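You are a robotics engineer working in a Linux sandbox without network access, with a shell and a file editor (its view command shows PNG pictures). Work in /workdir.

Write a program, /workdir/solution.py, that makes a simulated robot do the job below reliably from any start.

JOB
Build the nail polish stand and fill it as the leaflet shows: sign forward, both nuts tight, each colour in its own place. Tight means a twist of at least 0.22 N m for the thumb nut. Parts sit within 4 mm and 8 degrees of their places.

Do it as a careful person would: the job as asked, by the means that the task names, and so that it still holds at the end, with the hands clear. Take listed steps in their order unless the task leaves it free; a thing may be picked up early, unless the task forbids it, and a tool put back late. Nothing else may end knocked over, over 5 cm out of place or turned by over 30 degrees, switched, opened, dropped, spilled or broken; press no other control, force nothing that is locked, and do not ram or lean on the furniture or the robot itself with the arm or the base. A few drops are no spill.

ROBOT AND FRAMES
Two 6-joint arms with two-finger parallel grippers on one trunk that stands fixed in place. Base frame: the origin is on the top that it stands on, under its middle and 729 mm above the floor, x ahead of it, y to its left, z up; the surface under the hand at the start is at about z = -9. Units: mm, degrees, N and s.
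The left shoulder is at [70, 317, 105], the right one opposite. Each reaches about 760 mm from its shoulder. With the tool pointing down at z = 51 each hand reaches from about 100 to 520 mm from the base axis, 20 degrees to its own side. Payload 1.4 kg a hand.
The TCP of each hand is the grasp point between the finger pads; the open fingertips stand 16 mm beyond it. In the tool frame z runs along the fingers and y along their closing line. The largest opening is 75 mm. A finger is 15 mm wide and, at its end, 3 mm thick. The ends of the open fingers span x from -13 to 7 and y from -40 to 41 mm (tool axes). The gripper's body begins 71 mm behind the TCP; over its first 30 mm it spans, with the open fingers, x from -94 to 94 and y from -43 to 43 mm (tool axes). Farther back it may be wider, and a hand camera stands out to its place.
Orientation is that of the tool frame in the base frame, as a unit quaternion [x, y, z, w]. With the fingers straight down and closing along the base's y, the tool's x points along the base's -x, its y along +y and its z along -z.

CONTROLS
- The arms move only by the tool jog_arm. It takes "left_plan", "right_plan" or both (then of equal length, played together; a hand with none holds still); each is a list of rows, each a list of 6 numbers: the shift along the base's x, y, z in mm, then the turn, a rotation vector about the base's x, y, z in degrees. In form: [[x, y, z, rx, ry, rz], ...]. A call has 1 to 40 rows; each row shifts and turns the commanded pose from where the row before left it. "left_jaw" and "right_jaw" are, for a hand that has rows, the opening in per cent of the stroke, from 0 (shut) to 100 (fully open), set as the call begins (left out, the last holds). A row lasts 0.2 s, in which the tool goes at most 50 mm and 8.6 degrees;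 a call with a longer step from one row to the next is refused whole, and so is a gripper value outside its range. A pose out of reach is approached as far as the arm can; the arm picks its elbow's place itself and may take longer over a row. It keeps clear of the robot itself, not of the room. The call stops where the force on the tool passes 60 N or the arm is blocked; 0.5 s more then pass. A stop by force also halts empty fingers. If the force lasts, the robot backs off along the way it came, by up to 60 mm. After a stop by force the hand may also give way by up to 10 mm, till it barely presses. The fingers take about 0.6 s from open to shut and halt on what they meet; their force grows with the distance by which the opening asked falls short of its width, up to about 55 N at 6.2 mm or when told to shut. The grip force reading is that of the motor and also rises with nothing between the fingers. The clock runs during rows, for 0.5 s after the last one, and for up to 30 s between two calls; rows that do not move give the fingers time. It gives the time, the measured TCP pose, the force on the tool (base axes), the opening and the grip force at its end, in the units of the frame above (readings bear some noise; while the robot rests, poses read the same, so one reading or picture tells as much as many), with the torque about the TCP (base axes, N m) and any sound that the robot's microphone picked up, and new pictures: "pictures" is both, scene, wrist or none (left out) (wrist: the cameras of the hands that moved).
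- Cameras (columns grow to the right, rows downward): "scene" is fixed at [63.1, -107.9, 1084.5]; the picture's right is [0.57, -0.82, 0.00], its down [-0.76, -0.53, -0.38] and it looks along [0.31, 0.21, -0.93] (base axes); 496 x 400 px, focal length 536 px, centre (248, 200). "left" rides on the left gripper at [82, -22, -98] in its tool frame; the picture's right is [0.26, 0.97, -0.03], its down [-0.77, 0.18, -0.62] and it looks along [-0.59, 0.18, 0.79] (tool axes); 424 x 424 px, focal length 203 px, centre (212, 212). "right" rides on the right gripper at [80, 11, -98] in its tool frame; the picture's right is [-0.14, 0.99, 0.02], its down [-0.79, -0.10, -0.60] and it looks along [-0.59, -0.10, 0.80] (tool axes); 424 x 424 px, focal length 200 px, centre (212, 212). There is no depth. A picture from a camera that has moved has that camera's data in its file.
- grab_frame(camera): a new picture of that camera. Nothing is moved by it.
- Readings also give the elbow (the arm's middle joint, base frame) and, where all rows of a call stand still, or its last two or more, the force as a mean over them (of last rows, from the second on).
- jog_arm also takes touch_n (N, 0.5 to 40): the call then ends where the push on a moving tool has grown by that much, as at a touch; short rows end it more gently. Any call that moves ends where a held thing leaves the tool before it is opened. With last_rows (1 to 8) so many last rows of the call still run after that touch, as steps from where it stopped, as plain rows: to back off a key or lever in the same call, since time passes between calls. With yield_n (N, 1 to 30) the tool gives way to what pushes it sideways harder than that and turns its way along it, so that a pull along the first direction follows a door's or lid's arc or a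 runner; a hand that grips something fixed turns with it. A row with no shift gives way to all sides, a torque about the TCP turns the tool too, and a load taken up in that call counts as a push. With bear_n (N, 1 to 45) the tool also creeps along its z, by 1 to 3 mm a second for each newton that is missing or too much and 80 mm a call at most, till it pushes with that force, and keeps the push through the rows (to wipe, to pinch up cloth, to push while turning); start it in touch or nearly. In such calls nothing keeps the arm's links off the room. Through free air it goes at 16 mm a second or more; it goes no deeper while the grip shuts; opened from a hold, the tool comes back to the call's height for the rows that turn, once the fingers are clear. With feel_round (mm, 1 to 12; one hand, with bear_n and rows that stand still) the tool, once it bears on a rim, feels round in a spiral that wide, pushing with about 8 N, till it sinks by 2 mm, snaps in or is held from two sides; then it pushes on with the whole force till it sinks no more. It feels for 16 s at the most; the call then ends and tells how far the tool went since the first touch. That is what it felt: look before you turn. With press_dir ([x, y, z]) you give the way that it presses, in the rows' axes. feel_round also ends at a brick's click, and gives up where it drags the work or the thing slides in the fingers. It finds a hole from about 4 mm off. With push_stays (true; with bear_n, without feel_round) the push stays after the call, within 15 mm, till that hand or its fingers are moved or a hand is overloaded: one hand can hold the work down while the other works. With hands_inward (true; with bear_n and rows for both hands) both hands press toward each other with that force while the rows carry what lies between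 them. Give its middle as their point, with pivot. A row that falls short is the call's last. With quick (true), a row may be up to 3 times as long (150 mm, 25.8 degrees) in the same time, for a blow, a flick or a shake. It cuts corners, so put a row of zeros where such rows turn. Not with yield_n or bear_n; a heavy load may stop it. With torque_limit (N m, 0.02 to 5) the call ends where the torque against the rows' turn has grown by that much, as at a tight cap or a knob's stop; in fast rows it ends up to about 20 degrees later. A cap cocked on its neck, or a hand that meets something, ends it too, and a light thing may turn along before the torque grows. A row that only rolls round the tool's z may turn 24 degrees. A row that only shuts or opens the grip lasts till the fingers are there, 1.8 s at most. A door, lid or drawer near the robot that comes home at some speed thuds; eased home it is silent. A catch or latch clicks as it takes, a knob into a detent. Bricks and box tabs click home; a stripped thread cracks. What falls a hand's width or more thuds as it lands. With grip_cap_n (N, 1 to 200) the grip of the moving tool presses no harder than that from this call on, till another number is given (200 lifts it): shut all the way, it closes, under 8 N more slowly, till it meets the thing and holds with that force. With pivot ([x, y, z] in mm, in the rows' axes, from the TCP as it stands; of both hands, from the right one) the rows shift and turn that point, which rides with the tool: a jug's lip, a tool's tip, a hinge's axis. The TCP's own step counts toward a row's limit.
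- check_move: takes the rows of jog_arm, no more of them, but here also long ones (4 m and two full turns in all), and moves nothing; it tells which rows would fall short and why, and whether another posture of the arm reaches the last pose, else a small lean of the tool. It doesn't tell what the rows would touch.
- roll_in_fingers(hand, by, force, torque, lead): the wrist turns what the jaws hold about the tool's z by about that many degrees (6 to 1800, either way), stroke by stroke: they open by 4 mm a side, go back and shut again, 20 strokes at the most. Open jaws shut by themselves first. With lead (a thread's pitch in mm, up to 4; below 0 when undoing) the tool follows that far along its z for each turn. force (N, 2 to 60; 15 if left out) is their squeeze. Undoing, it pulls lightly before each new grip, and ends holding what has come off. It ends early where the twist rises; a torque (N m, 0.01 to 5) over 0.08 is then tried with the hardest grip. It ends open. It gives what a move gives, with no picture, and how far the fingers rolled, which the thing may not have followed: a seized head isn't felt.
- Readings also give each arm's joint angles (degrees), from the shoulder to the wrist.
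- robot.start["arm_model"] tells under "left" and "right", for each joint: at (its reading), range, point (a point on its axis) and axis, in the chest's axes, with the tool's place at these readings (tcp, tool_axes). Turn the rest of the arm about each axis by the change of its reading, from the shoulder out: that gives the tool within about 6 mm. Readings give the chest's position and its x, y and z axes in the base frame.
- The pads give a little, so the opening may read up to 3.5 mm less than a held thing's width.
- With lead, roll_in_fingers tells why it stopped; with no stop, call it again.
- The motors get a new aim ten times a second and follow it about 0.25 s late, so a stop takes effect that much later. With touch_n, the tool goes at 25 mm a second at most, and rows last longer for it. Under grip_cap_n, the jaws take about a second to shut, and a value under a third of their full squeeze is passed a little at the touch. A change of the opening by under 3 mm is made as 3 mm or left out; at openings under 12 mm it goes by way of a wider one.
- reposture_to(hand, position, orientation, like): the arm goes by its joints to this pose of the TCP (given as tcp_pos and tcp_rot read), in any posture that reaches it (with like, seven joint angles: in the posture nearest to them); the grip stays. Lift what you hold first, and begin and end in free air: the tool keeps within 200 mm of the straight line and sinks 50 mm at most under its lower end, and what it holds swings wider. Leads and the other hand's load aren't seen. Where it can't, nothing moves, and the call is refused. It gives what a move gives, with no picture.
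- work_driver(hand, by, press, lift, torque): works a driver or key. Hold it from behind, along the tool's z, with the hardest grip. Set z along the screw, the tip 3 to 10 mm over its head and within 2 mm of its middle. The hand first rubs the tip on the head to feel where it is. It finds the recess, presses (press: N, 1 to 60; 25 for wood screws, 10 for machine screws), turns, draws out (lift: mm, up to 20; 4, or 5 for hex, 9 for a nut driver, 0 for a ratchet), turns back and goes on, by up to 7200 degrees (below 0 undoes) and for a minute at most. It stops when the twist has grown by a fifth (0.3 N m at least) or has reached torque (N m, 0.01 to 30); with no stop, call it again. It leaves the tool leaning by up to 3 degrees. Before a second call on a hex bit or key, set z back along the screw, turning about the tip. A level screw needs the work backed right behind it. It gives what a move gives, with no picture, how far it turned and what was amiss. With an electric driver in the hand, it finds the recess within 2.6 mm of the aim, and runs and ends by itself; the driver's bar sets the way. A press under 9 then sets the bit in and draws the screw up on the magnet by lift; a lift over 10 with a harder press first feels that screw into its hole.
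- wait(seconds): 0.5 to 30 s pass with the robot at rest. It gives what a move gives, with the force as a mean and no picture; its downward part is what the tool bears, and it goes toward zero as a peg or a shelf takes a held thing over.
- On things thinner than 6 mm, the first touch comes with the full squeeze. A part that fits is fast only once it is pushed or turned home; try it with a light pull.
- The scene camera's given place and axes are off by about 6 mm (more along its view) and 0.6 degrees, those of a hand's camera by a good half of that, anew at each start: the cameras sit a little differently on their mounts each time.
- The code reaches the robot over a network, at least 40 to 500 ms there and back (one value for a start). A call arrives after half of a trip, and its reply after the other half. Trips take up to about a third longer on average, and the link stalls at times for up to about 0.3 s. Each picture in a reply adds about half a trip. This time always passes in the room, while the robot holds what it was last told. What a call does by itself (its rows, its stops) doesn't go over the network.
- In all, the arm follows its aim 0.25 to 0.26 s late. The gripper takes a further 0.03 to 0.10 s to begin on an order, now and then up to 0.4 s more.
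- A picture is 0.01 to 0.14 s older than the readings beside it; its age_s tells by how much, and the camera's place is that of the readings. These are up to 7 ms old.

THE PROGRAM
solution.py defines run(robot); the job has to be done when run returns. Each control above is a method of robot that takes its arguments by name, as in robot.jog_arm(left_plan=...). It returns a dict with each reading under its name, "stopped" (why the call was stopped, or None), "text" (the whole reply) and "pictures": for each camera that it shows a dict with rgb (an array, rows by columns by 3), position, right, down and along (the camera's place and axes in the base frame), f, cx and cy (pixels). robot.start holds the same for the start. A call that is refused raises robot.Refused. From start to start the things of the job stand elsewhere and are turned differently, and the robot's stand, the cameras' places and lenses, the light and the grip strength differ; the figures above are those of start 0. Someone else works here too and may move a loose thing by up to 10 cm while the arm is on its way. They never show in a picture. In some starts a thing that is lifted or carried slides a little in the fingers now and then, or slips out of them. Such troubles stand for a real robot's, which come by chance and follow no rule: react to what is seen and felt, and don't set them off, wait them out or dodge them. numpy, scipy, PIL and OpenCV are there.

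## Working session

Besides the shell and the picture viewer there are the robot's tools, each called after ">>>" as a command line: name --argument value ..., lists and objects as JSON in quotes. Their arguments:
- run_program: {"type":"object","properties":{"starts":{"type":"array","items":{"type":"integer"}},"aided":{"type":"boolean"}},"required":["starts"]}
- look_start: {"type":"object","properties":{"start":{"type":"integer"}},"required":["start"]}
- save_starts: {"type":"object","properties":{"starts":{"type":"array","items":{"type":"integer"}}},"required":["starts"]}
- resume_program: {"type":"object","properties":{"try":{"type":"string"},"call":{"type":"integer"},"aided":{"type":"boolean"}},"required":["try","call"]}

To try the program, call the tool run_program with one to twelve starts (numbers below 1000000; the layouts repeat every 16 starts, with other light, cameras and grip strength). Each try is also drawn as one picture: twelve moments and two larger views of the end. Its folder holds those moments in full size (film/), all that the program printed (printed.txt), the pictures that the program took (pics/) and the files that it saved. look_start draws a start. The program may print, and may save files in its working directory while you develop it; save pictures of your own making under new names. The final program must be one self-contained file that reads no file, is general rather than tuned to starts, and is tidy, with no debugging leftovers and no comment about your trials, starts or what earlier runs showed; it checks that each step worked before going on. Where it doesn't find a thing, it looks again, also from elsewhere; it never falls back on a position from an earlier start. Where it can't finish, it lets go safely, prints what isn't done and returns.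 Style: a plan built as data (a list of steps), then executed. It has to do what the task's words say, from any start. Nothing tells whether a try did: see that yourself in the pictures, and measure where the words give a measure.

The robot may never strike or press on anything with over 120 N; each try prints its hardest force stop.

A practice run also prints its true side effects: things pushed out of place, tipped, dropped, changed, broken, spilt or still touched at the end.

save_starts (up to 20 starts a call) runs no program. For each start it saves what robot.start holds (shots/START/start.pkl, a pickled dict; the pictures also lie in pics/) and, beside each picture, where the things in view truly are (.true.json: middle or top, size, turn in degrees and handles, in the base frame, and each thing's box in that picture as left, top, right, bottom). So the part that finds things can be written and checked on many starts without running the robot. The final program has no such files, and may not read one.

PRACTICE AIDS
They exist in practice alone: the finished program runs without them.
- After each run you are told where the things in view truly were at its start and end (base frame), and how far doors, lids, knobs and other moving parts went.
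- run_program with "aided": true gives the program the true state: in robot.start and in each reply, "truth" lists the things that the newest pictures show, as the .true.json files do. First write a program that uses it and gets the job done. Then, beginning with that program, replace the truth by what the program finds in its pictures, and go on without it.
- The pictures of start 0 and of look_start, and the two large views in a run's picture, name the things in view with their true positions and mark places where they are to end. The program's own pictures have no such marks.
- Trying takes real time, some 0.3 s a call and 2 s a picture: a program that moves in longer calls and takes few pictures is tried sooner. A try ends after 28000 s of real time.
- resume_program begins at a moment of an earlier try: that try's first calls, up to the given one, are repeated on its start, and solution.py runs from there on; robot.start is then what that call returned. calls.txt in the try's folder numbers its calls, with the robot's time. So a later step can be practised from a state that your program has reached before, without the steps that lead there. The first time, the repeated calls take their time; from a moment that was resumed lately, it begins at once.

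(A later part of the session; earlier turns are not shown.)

View /workdir/v/a.png

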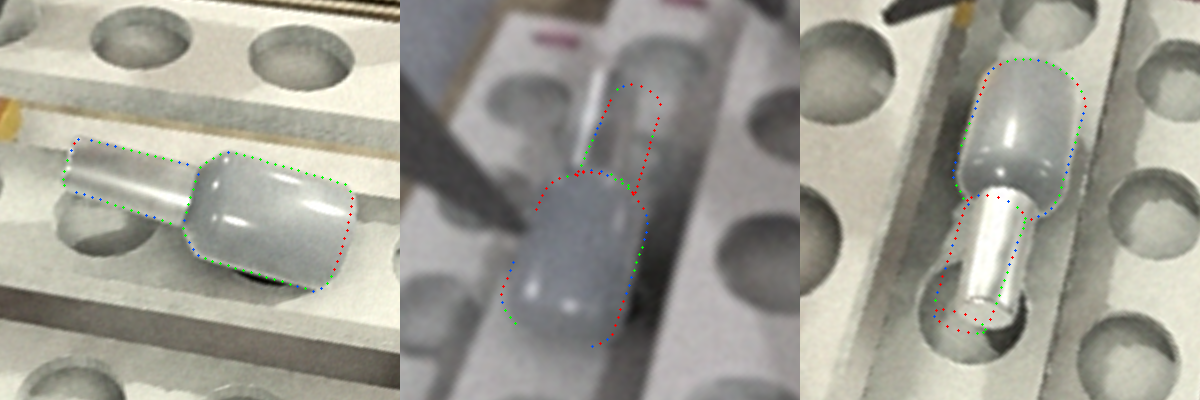

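```bash
cd /workdir && ls && wc -l src/*.py && cat dev/mk.sh && cat dev/e1.py && df -h . | tail -1
```

```text
dev
pics
runs
shots
solution.py
src
src_v1
start0
t1.py
v
   297 src/arms.py
   244 src/calib.py
    71 src/colours.py
   105 src/edges.py
   149 src/estimate.py
   120 src/find.py
   162 src/grasps.py
   141 src/hand.py
   501 src/job.py
   104 src/kin.py
    93 src/parts.py
   230 src/scene.py
   144 src/shape.py
  2361 total
cd /workdir; (for f in kin calib shape edges estimate hand parts arms find colours scene grasps job; do cat src/$f.py; done; cat dev/prelude.py dev/$1) > solution.py; python -c "import solution"
RESUME=None
def run(robot):
    r=Rec(robot)
    try:
        w=restore('/workdir/runs/%s_start%s/ck/%d.pkl'%RESUME,r)[0] if RESUME else Worker(r)
        carry_out(r,w);checkpoint(w)
    except Exception: log(traceback.format_exc());print(traceback.format_exc()[-200:])
/dev/vda        252G   11G   71G  13% /
```

```bash
cd /workdir && cat src/job.py
```

```text
# ---------------------------------------------------------------- handling the parts

# Joint angles from which the two cameras together see the whole bench.
SURVEY = {"left": ((35, -17, 6, -10, 12, 38), (36, -2, -6, -8, 22, 78), (50, 4, -14, -8, -8, 95),
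                   (32, -6, -2, -22, -10, -15), (50, -16, 3, -8, -25, -70), (19, 0, -6, -15, -40, -62),
                   (0, -35, 15, -8, 0, 0), (-21, -8, -1, -10, 32, 56), (-8, -2, -10, -10, -12, 88),
                   (-36, -14, 0, -8, 0, 6), (-42, -4, -3, -20, 25, 45), (4, -12, -2, -8, 14, -88)),
          "right": ((-20, -30, 12, -8, 4, 15), (-35, -5, -3, -14, 30, 50), (-25, -20, 6, -8, -10, 100),
                    (-9, -8, 0, -15, -24, -45), (15, -4, -8, -8, 12, -88), (4, 3, -11, -22, 0, 0),
                    (-18, -10, 2, -8, 40, 78), (35, -26, 9, -8, -6, -16), (40, -3, -4, -15, -35, -60),
                    (26, -4, -2, -27, 13, 20), (22, -2, -9, -8, -5, 75), (45, -11, -2, -10, -2, -5))}

# Where the kit lays out each kind of part, and the spots to look at for a part that is not there.
LAID_OUT = {"side": BOARD_AREA, "sign": BOARD_AREA, "shelf": BOARD_AREA,
            "nut": ((-112, -370), (218, -110)), "bottle": ((-112, 60), (218, 400))}
SEARCH_SPOTS = [(x, y) for x in (-150, 0, 160) for y in (400, 240, 80, -80, -240, -400, -560, 540)]

# The points that enter a seat first, how deep they go, the part's pose against its seat as they enter,
# and the half width and the height of the space to be watched there.
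Fit = collections.namedtuple("Fit", "feet depth entering watched", defaults=[pose(), (8, 2)])
FITS = {"side": Fit(((-73, 0, 0),), RAIL_TOP, pose((5, 0, 3.8), rot(-3 * EY))),
        "shelf": Fit(((0, -RAIL_Y, 0), (0, RAIL_Y, 0)), TAB_TOP),
        "sign": Fit(((0, -RAIL_Y, 0), (0, RAIL_Y, 0)), STUD_TOP - POST_TOP),
        "nut": Fit(((0, 0, 0),), STUD_TOP - THREAD_START, watched=(12, 2)),
        "bottle": Fit(((0, 0, 0),), SHELF_TOP - POCKET_FLOOR, watched=(13, 22))}
FULL_GRIP, BOTTLE_GRIP, RUNNING_GRIP = 200, 30, 16

# Twists in N m: at which a nut is felt to seat, the least that counts as tight with a margin, and the aim.
SEATING_TWIST, LEAST_TWIST, TIGHT_TWIST = 0.08, 0.28, 0.37


class Worker:
    def __init__(self, robot):
        self.scene = Scene(robot.start)
        self.drive = Drive(robot, self.scene)
        self.arms = [Arm(side, self.drive, self.scene) for side in SIDES]
        self.arms[0].other, self.arms[1].other = self.arms[::-1]
        self.random = np.random.default_rng(0)
        self.colours, self.done = {}, set()
        self.last_seen = {name: np.mean(area, 0) for name, area in LAID_OUT.items()} | {"bottle": np.array([60, 390])}

    # ---- looking

    def survey(self):
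        """Calibrate the arms and find the base and all loose parts."""
        if not self.scene.base:
            paths = {}
            for arm in self.arms:
                T = tool_at(arm.side, arm.q)
                across = cross(unit((T[:3, 3] - ARM_FOOT[arm.side]) * (1, 1, 0)), EZ)
                raised = [pose((*T[:2, 3], z), rot(across * lean) @ T[:3, :3]) for z, lean in ((170, 14), (225, 28))]
                paths[arm.side] = paced(arm.side, [arm.q] + [joints_for(arm.side, T)[0] for T in raised * int(T[2, 3] < 170)])
            shots = self.drive.play(paths)
            for views in zip(*SURVEY.values()):
                shots += self.drive.play({side: paced(side, [self.drive.command[side], np.array(q, float)])
                                          for side, q in zip(SURVEY, views)}, look=SIDES)
            self.scene.calibrate(shots)
            for name, area in LAID_OUT.items():
                self.scene.find(shots, name, area)
            self.scene.note_colours(shots, self.scene.all("bottle"))
        self.find_missing()

    def look_at(self, points, count=2, **wishes):
        """Shots of some points from different sides, by the free hands in turn."""
        shots = []
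        for arm in sorted(self.arms, key=lambda arm: np.linalg.norm(ARM_FOOT[arm.side] - points[0])) * count:
            if len(shots) < count and not arm.held:
                view = arm.viewpoint(points, unlike=[shot.camera[:3, 3] for shot in shots], **wishes)
                if view is not None:
                    arm.other.go_home()
                    shots += arm.travel(view, look=[arm.side])
                    self.scene.align(shots[-1:])
                    show(self.scene, shots[-1:])  # DEV
        return shots

    def find_missing(self):
        """Search for each part that is not known, outward from where it was last seen."""
        scene = self.scene
        for name in SHAPES:
            last, shots = self.last_seen[name], []
            for spot in [last] + sorted(np.array(SEARCH_SPOTS), key=lambda spot: np.linalg.norm(spot - last)):
                if not scene.missing(name):
                    break
                log("search", name, spot)  # DEV
                points = apply(scene.bench, scene.ground((spot - 60, spot + 60), 60).reshape(-1, 3) + 12 * EZ)
                shots = shots[-9:] + self.look_at(points, 2 if shots else 3, elevation=60, reach=(220, 420))
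                reach = 110 + SHAPES[name].radius
                scene.find(shots, name, (spot - reach, spot + reach), [pose()] + FALLEN[name])
                scene.note_colours(shots[-3:], scene.all("bottle"))
            if scene.missing(name):
                raise Failed("a %s is nowhere to be seen" % name)

    def lose(self, thing, point):
        """Forget a thing, so that it is searched for from this point."""
        self.scene.things.remove(thing)
        self.last_seen[thing.name] = apply(inv(self.scene.bench), point)[:2]

    def measure(self, thing, shots):
        """Measure a thing at rest, and make sure that those around it are still in their places."""
        gone = self.scene.gone(shots, thing.T[:3, 3]) if self.scene.track(shots, thing, AT_REST) else [thing]
        for lost in gone:
            self.lose(lost, lost.T[:3, 3])
        if gone:
            raise Failed("a %s is not where it was" % gone[0].name)

    def measure_held(self, arm, shots, within=np.inf):
        """Measure the thing in a hand; it must not have slipped by more than so many mm."""
        if arm.width < 2 or not self.scene.track(shots, arm.held, IN_HAND):
            raise Failed("the %s is not seen in the hand" % arm.held.name)
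        slip = difference(arm.held.T @ arm.grasp.T, pose())
        if np.linalg.norm(slip * (1, 1, 1, 0, 0.6, 0)) > within:
            log("SLIP", slip)  # DEV
            raise Failed("the %s slipped in the fingers" % arm.held.name)

    def read_leaflet(self):
        """Read which colour belongs in which pocket."""
        leaflet, readings = self.scene.bench @ LEAFLET_POSE, []
        for _ in range(3):
            points = apply(leaflet, np.vstack([PRINTED_RINGS, PRINTED_NUTS]) - EX)
            for shot in self.look_at(points, reach=(110, 260), facing=-leaflet[:3, 0]):
                if seen := printed_tones(shot, leaflet):
                    readings.append(seen[0])
                    leaflet = seen[1]
                    log("leaflet", name_colours(seen[0], IN_PRINT), seen[0].round(2).tolist(), file="leaflet.txt")  # DEV
            if len(readings) > 1:
                names, misfit, lead = name_colours(np.median(readings, 0), IN_PRINT)
                if misfit < 0.6 and lead > 0.015 and sum(name_colours(seen, IN_PRINT)[0] == names for seen in readings) > 1:
                    self.colours = dict(zip(POCKETS, names))
                    return
        raise Failed("the leaflet's colours are not clear")

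    def watch(self, arm, points, tools):
        """Bring the other hand's camera to where it sees these points while this hand goes through some poses."""
        solids = [solid for T in tools for solid in arm.solids(arm.calibration.readings_for(T))] + arm.solids()
        view = arm.other.viewpoint(points, solids, [(tools[0] @ arm.calibration.mount)[:3, 3]], 30)
        if view is None:
            arm.other.go_home()
        elif view is not arm.other.q:
            arm.other.travel(view)

    # ---- moving parts

    def plan_hops(self, things, seat):
        """The part among these that is best brought to a seat, and the hops that bring it there."""
        choices = []
        for thing in things:
            room = self.arms[0].room([thing])
            start = InHand(self.arms[SIDES.index(thing.holder)]) if thing.holder else Station(thing, thing.T, room, TILTS_TO_TAKE)
            end = Station(thing, self.scene.on_stand(*seat), room, TILTS_TO_FIT)
            choices.append((thing, [best_hop(self.arms, start, end)], start, end))
        best = min(choices, key=lambda choice: cost_of(choice[1]))[:2]
        for thing, _, start, end in sorted(choices, key=lambda choice: choice[0].T[0, 3]):
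            if cost_of(best[1]) > 7.5 and len(best[1]) == 1:
                stops = (Station(thing, T, end.room) for T in self.scene.free_places(thing, self.random))
                best = min(best, (thing, best_hops(self.arms, start, end, stops) or [None]), key=lambda choice: cost_of(choice[1]))
        if not all(best[1]):
            raise Failed("no grip brings the %s to its place" % things[0].name)
        log("hops", [(h.arm.side, round(h.cost, 1), h.grip.T[:3, 3], h.grip.T[:3, 2], (inv(self.scene.base.T) @ h.goal)[:3, 3]) for h in best[1]])  # DEV
        return best

    def take(self, thing, hop):
        """Grip a part and lift it; if it slips at that, set it back."""
        arm, scene = hop.arm, self.scene

        def at_grip(out=0.0):
            return shifted(thing.T @ hop.take.turn @ hop.grip.T, hop.take.away * out)

        arm.balked.append(at_grip())
        shots = arm.travel(at_grip(1), hop.grip.opening, [arm.side])
        self.measure(thing, shots)
        if thing.name == "bottle":
            named = scene.bottles_by_colour()
            scene.note_colours(shots, [thing])
            if named != scene.bottles_by_colour():
                raise Failed("the bottle shows another colour from close by")
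        arm.settle(at_grip(0.9), hop.take.away, 2.5)
        arm.grasp, arm.way_out = hop.grip, hop.take.away
        self.measure(thing, arm.move(shifted(at_grip(), 3 * unit(hop.take.away)), 6, look=[arm.side]))
        arm.settle(at_grip(), hop.take.away)
        arm.grip(0, grip_cap_n=BOTTLE_GRIP if thing.name == "bottle" else FULL_GRIP)
        log("gripped", arm.width, self.drive.reply[arm.side + "_finger_force"], difference(arm.tool, at_grip()))  # DEV
        if abs(arm.width - hop.grip.width + 0.6) > 3:
            raise Failed("the fingers missed the " + thing.name)
        arm.balked.pop()
        origin, taken_at = thing.T @ hop.take.turn, arm.tool
        along_pads = difference(inv(taken_at) @ at_grip(), pose()) * (1, 0, 1, 0, 1, 0)
        thing.T, thing.holder, arm.held = nudged(pose(), along_pads) @ inv(hop.grip.T), arm.side, thing
        scene.doubt(thing, IN_HAND)
        arm.lift(LIFT, 4)
        try:
            self.measure_held(arm, arm.look(), 6)
        except Failed:
            if arm.width > 2:
                lowest = min(apply(arm.tool @ thing.T, thing.shape.edges[:, :3])[:, 2] - apply(origin, thing.shape.edges[:, :3])[:, 2].min())
                arm.move(pose((*taken_at[:2, 3], arm.tool[2, 3] - lowest - 2), taken_at[:3, :3]), 3, touching=True)
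                arm.move(arm.carrying(origin, -2), 3, touching=True)
                self.release(arm, origin)
            raise
        arm.way_out = None

    def release(self, arm, T, look=()):
        """Let go of the held thing at about this pose, draw back and see where it is."""
        thing = arm.held
        thing.T, thing.holder, arm.held = T, None, None
        self.scene.doubt(thing, AT_REST)
        arm.grip(arm.width + 6)
        self.measure(thing, self.draw_back(arm, look or [arm.side]))
        log("released", difference(thing.T, T))  # DEV

    def draw_back(self, arm, look=()):
        """Open the fingers and take them away from what is between them."""
        way, arm.way_out = arm.way_out, None
        arm.grip(arm.grasp.opening)
        return arm.move(shifted(arm.tool, way), 7, look=look)

    def set_down(self, thing, hop):
        """Stand the held thing on the board."""
        arm, goal = hop.arm, hop.goal @ hop.leave.turn
        self.measure_held(arm, arm.travel(arm.carrying(goal, LIFT - 3), look=[arm.side]), 8)
        arm.way_out = hop.leave.away
        arm.move(arm.carrying(goal, 5), 5)
        for press in (3, 6, 9):
            self.measure_held(arm, arm.move(arm.carrying(goal, -press), 2.5, touching=True, look=[arm.side]))
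            log("set down", difference(arm.tool @ thing.T, goal))  # DEV
            if (arm.tool @ thing.T - goal)[2, 3] < 1.5:
                break
        self.release(arm, hop.goal)

    def enter(self, thing, hop):
        """Peck at a seat till the part's feet are in it; gives the correction of the aim and the last height."""
        arm, fit, scene = hop.arm, FITS[thing.name], self.scene

        def entering():
            return shifted(scene.true_seat(thing.name, hop.goal, fit) @ fit.entering @ hop.leave.turn, EZ * fit.depth)

        def dip(high, low, **options):
            return arm.dip(*(arm.carrying(nudged(entering(), aim), height) for height in (high, low)), **options)

        aim, press = np.r_[-7 * (thing.name == "shelf") * hop.goal[:3, 0], 0, 0, 0], 4.0
        half, high = fit.watched
        points = [apply(hop.goal, foot) + (x, y, fit.depth + z) for foot in fit.feet
                  for x, y, z in itertools.product((-half, half), (-half, half), {2, high})]
        above = arm.carrying(nudged(hop.goal @ hop.leave.turn, aim), LIFT)
        arm.travel(above)
        self.watch(arm, points, [arm.carrying(hop.goal @ hop.leave.turn)])
        if np.linalg.norm(difference(arm.tool, above)) > 25:
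            arm.travel(above)
        self.measure_held(arm, self.drive.play({}, look=SIDES), 7)
        arm.way_out = hop.leave.away
        if aim.any():
            dip(9, 4)
        aim[:] = 0
        self.measure_held(arm, dip(6, 2.5, look=SIDES), 7)
        for attempt in range(10):
            scene.shaken()
            self.measure_held(arm, dip(4.5, -press, touching=True, look=SIDES), 9)
            miss = apply(arm.tool @ thing.T, fit.feet) - apply(entering(), fit.feet)
            log("peck", (miss @ hop.goal[:3, :3]).ravel(), difference(arm.tool @ thing.T, entering())[3:], aim, press)  # DEV
            if miss[:, 2].max() < -2 and np.abs(miss[:, :2]).max() < 3.5:
                return aim, fit.depth - press
            turned = difference(arm.tool @ thing.T, entering())[3:] * (0.3, 0.3, thing.name in ("side", "shelf", "sign"))
            aim -= max(0.3, 1 / (attempt + 1.6)) * np.r_[miss.mean(0)[:2], 0, turned]
            press = min(press + (miss[:, 2].min() > 0.6 or miss[:, 2].mean() < 1.5 - press) * 1.5, 9)
        raise Failed("the %s does not go in" % thing.name)

    def fit(self, thing, hop):
        """Set the held part into its seat."""
        arm, fit = hop.arm, FITS[thing.name]
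        aim, height = self.enter(thing, hop)
        seat = nudged(self.scene.true_seat(thing.name, hop.goal, fit), aim)
        level = pose(-fit.entering[0, 3] * EX)
        ways = [(fit.entering, height), (level @ pose((0, 0, fit.entering[2, 3]), fit.entering[:3, :3]), height),
                (level, max(height - 3, -2.5)), (pose(), -2.5)]
        for press, within in ((4, 2.2), (6, 2.5), (8, 3), (0, 0.4 * fit.depth)):
            ways = [arm.carrying(seat @ T @ hop.leave.turn, z) for T, z in ways]
            self.scene.shaken()
            path = [q for a, b in zip(ways, ways[1:]) for q in arm.line(a, b, 2)]
            self.measure_held(arm, arm.follow(path, touching=True, look=SIDES))
            left = apply(inv(seat) @ arm.tool @ thing.T, [*fit.feet, -np.array(fit.feet[0])])[:, 2]
            log("home", left, difference(arm.tool @ thing.T, seat @ hop.leave.turn))  # DEV
            if left.max() < within:
                self.scene.shaken()
                return self.release(arm, self.scene.true_seat(thing.name, hop.goal, fit), SIDES)
            ways = [(pose((x, y, 0)), -press) for x, y in ((0, 0), (4, 0), (0, 4), (-4, 0), (0, -4), (0, 0))]
        raise Failed("the %s does not go home" % thing.name)

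    def sits_in(self, thing, seat):
        off = inv(self.scene.on_stand(*seat)) @ thing.T
        return np.linalg.norm(apply(off, thing.shape.centre) - thing.shape.centre) < 3.6 and off[2, 2] > math.cos(math.radians(5))

    def place(self, name, seat):
        """Bring a part to its seat; a bottle has to be of the colour that the leaflet shows there."""
        self.find_missing()
        goal = self.scene.on_stand(*seat)
        things = [self.scene.bottles_by_colour()[self.colours[seat]]] if name == "bottle" else self.scene.all(name, loose=True)
        begun = [thing for thing in things if thing.holder or np.linalg.norm((thing.T - goal)[:3, 3]) < 40]
        for arm in self.arms:
            if arm.held and arm.held not in things:
                self.put_away(arm)
        thing, hops = self.plan_hops(begun or things, seat)
        thing.seat = None
        for hop in hops:
            if thing.holder:
                hop.arm.grasp = hop.grip
            else:
                self.take(thing, hop)
            (self.fit if hop is hops[-1] or name == "side" else self.set_down)(thing, hop)
        if not self.sits_in(thing, seat):
            self.measure(thing, self.look_at([apply(thing.T, thing.shape.centre)], reach=(2 * thing.shape.radius + 80, 420)))
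        if not self.sits_in(thing, seat):
            raise Failed("the %s does not sit right" % name)
        thing.seat = seat

    def check_sign(self):
        """See that the lettering faces the front."""
        sign, = self.scene.all("sign")
        points = apply(sign.T, [(-4, y, z) for y in (-50, 50) for z in (10, 38)])
        if not self.scene.face_sign(self.look_at(points, 1, elevation=25, facing=-sign.T[:3, 0]), sign):
            sign.seat = None
            raise Failed("the sign faces the back")

    def tighten(self, seat):
        """Run a nut down its stud in a grip that slips once it seats, then draw it up in a firm one."""
        scene, nut = self.scene, next(nut for nut in self.scene.all("nut") if nut.seat == seat)
        low = pose(apply(scene.base.T, (*seat[:2], POST_TOP + SIGN_BAR)))
        ease, arm, grip, first = best_stroke(self.arms, shifted(low, 1.5 * EZ), self.arms[0].room([nut]))
        log("stroke", ease, arm.side, grip.T[:3, 2], first)  # DEV
        if ease < 0:
            raise Failed("no hand can turn the nut")

        def at(angle, height=1.5):
            return pose(nut.T[:3, 3] + EZ * height, rot(EZ * (first - angle))) @ grip.T

        def angle_now():
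            return wrap(first - yaw_of(arm.tool @ inv(grip.T)))

        def swing(start, end, step, height=1.5, pause=0, **options):
            angles = [start] * pause + list(np.linspace(start, end, math.ceil(abs(end - start) / step) + 1))
            return arm.follow([arm.calibration.readings_for(at(angle, height)) for angle in angles], **options)

        def let_go(end, look):
            shots = swing(angle_now(), end, 8, pause=3, opening=grip.opening, look=look)
            if shots:
                scene.shaken(0.6)
                self.measure(nut, shots)
                log("nut", (inv(low) @ nut.T)[:3, 3])  # DEV

        def twist_now():
            return self.drive.reply[arm.side + "_torque"][2] - np.median(idles)

        def draw_up(press):
            """Turn on while the nut resists; gives the twist that it has taken, and whether the stand turned along."""
            yaw, twists, slid = yaw_of(scene.base.T), [0], False
            for angle in np.arange(0, STROKE - 4, 4):
                swing(angle, angle + 4, 2, 1.5 - press, touching=True)
                twists.append(twist_now())
                if twists[-1] > 2 * SEATING_TWIST:
                    scene.shaken(3)
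                    scene.track(self.drive.play({}, look=SIDES), nut, AT_REST)
                    slid = abs(yaw_of(scene.base.T) - yaw) > 1.2
                log("twist", angle, twists[-1], yaw_of(scene.base.T) - yaw, arm.width, self.drive.command[arm.side] - arm.q)  # DEV
                if slid or np.mean(twists[-2:]) > TIGHT_TWIST or angle > 6 and max(twists[-2:]) < SEATING_TWIST:
                    break
            return np.convolve(twists, (0.5, 0.5)).max(), slid

        arm.travel(at(STROKE / 2, 20), grip.opening)
        self.watch(arm, apply(nut.T, [(x, y, 8) for x in (-14, 14) for y in (-14, 14)]), [at(a) for a in (0, STROKE / 2, STROKE)])
        self.measure(nut, arm.travel(at(STROKE / 2, 18), look=SIDES))
        arm.settle(at(STROKE / 2, 16), EZ, 2)
        arm.grasp, arm.way_out = grip, EZ * 20
        arm.move(at(STROKE / 2, 2.5), 5)
        idles, press = [0.07] * 3, 0
        for stroke in range(45):
            let_go(0, SIDES * (stroke % 4 == 0))
            nearly_down = nut.T[2, 3] - low[2, 3] < 1 or stroke > 22 or idles[-1] - np.median(idles) > SEATING_TWIST
            arm.grip(0, grip_cap_n=FULL_GRIP if nearly_down else RUNNING_GRIP)
            if abs(arm.width - grip.width) > 3.5:
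                raise Failed("the fingers missed the nut")
            twist, slid = draw_up(press) if nearly_down else (0, False)
            if twist > (LEAST_TWIST if slid else TIGHT_TWIST):
                break
            press = min(press + 7 * slid, 21)
            if twist < 2 * SEATING_TWIST:
                with contextlib.suppress(Stopped):
                    swing(angle_now() + 2, STROKE, 7.5, 0 if stroke < 3 else 1, touching=True, grip_cap_n=RUNNING_GRIP)
                idles.append(self.drive.reply[arm.side + "_torque"][2])
                log("idle", idles[-1], arm.width, self.drive.reply[arm.side + "_finger_force"])  # DEV
                nut.T = shifted(nut.T, -EZ * PITCH * STROKE / 360)
        else:
            raise Failed("the nut does not come tight")
        let_go(STROKE / 2, SIDES)
        self.measure(nut, self.draw_back(arm, SIDES))
        log("nut", (inv(low) @ nut.T)[:3, 3])  # DEV
        if nut.T[2, 3] - low[2, 3] > 3:
            raise Failed("the nut is tight before it is down")
        print("A nut is tight at %.2f N m." % twist)

    def inspect(self):
        """See that every part sits in its seat and every bottle has its pocket's colour."""
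        scene = self.scene
        scene.shaken(1)
        shots = self.look_at(apply(scene.base.T, np.add(POCKETS, (-15, 0, 25))), reach=(220, 420), facing=-scene.base.T[:3, 0])
        scene.note_colours(shots, scene.all("bottle"))
        colours = {bottle: colour for colour, bottle in scene.bottles_by_colour().items()}
        for bottle, colour in colours.items():
            self.measure(bottle, shots)
            log("inspect", colour, self.colours[bottle.seat], difference(bottle.T, scene.on_stand(*bottle.seat))[:3])  # DEV
            if colour != self.colours[bottle.seat] or not self.sits_in(bottle, bottle.seat):
                bottle.seat = None
        amiss = [thing.name for thing in scene.things if not (thing.seat and (thing.name == "nut" or self.sits_in(thing, thing.seat)))]
        if amiss:
            raise Failed("a %s is not in its place" % amiss[0])

    # ---- getting out of trouble

    def recover(self):
        """Bring both hands back into free air, and note what they have lost."""
        for arm in self.arms:
            if arm.held and arm.width < 2:
                self.lose(arm.held, apply(arm.tool @ arm.held.T, arm.held.shape.centre))
                arm.held = None
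            if arm.way_out is not None and arm.held:
                arm.way_out = None
                arm.lift(LIFT - 4, 4)
            elif arm.way_out is not None:
                self.draw_back(arm)

    def put_away(self, arm):
        """Set the held thing down in a free place."""
        thing, start = arm.held, InHand(arm)
        stops = (Station(thing, T, arm.room()) for T in self.scene.free_places(thing, self.random, 40))
        hop = min((best_hop(self.arms, start, stop) for stop in stops), key=lambda hop: cost_of([hop]), default=None)
        if hop is None:
            raise Failed("there is no free place for the " + thing.name)
        arm.grasp = hop.grip
        (self.fit if thing.name == "side" else self.set_down)(thing, hop)

    def stand_clear(self):
        for arm in self.arms:
            if arm.held:
                self.put_away(arm)
        for arm in sorted(self.arms, key=lambda arm: -arm.tool[2, 3]):
            arm.go_home()


# ---------------------------------------------------------------- the plan

Step = collections.namedtuple("Step", "words action arguments", defaults=[()])
ROWS = ("back", "middle", "front")
PLAN = [
    Step("find the parts", Worker.survey),
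    *[Step("fit the %s side" % side, Worker.place, ("side", seat)) for side, seat in zip(SIDES, SEATS["side"])],
    Step("read the colours from the leaflet", Worker.read_leaflet),
    *[Step("fit the %s shelf" % row, Worker.place, ("shelf", seat)) for row, seat in zip(ROWS, SEATS["shelf"])][::-1],
    Step("fit the sign", Worker.place, ("sign", SEATS["sign"][0])),
    Step("check that the sign faces forward", Worker.check_sign),
    *[step for side, seat in zip(SIDES, SEATS["nut"])
      for step in (Step("put on the %s nut" % side, Worker.place, ("nut", seat)),
                   Step("tighten the %s nut" % side, Worker.tighten, (seat,)))],
    *[Step("fill pocket %d of the %s row" % (k % 4 + 1, ROWS[k // 4]), Worker.place, ("bottle", pocket))
      for k, pocket in enumerate(POCKETS)],
    Step("check the filled stand", Worker.inspect),
]
LAST_STEP = Step("take the hands clear", Worker.stand_clear)
MOST_ATTEMPTS = 7


def attempt(robot, worker, step):
    """Carry out a step; gives whether it worked."""
    checkpoint(worker)  # DEV
    log("STEP", step.words)  # DEV
    try:
        worker.recover()
        step.action(worker, *step.arguments)
    except (Failed, robot.Refused) as trouble:
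        print("Trying to %s: %s." % (step.words, trouble))
        log("FAILED", trouble)  # DEV
        return False
    return True


def steps_left(worker):
    filled = {(thing.name, thing.seat) for thing in worker.scene.things}
    return [step for step in PLAN if not (step.arguments in filled if step.action is Worker.place else step.words in worker.done)]


def carry_out(robot, worker):
    attempts = collections.Counter()
    while (steps := steps_left(worker)) and attempts[steps[0]] < MOST_ATTEMPTS:
        attempts[steps[0]] += 1
        if attempt(robot, worker, steps[0]):
            worker.done.add(steps[0].words)
    if not any(attempt(robot, worker, LAST_STEP) for _ in range(3)):
        steps.append(LAST_STEP)
    print("Not done: %s." % "; ".join(step.words for step in steps) if steps else "The stand is built and filled.")


def run(robot):
    carry_out(robot, Worker(robot))
```

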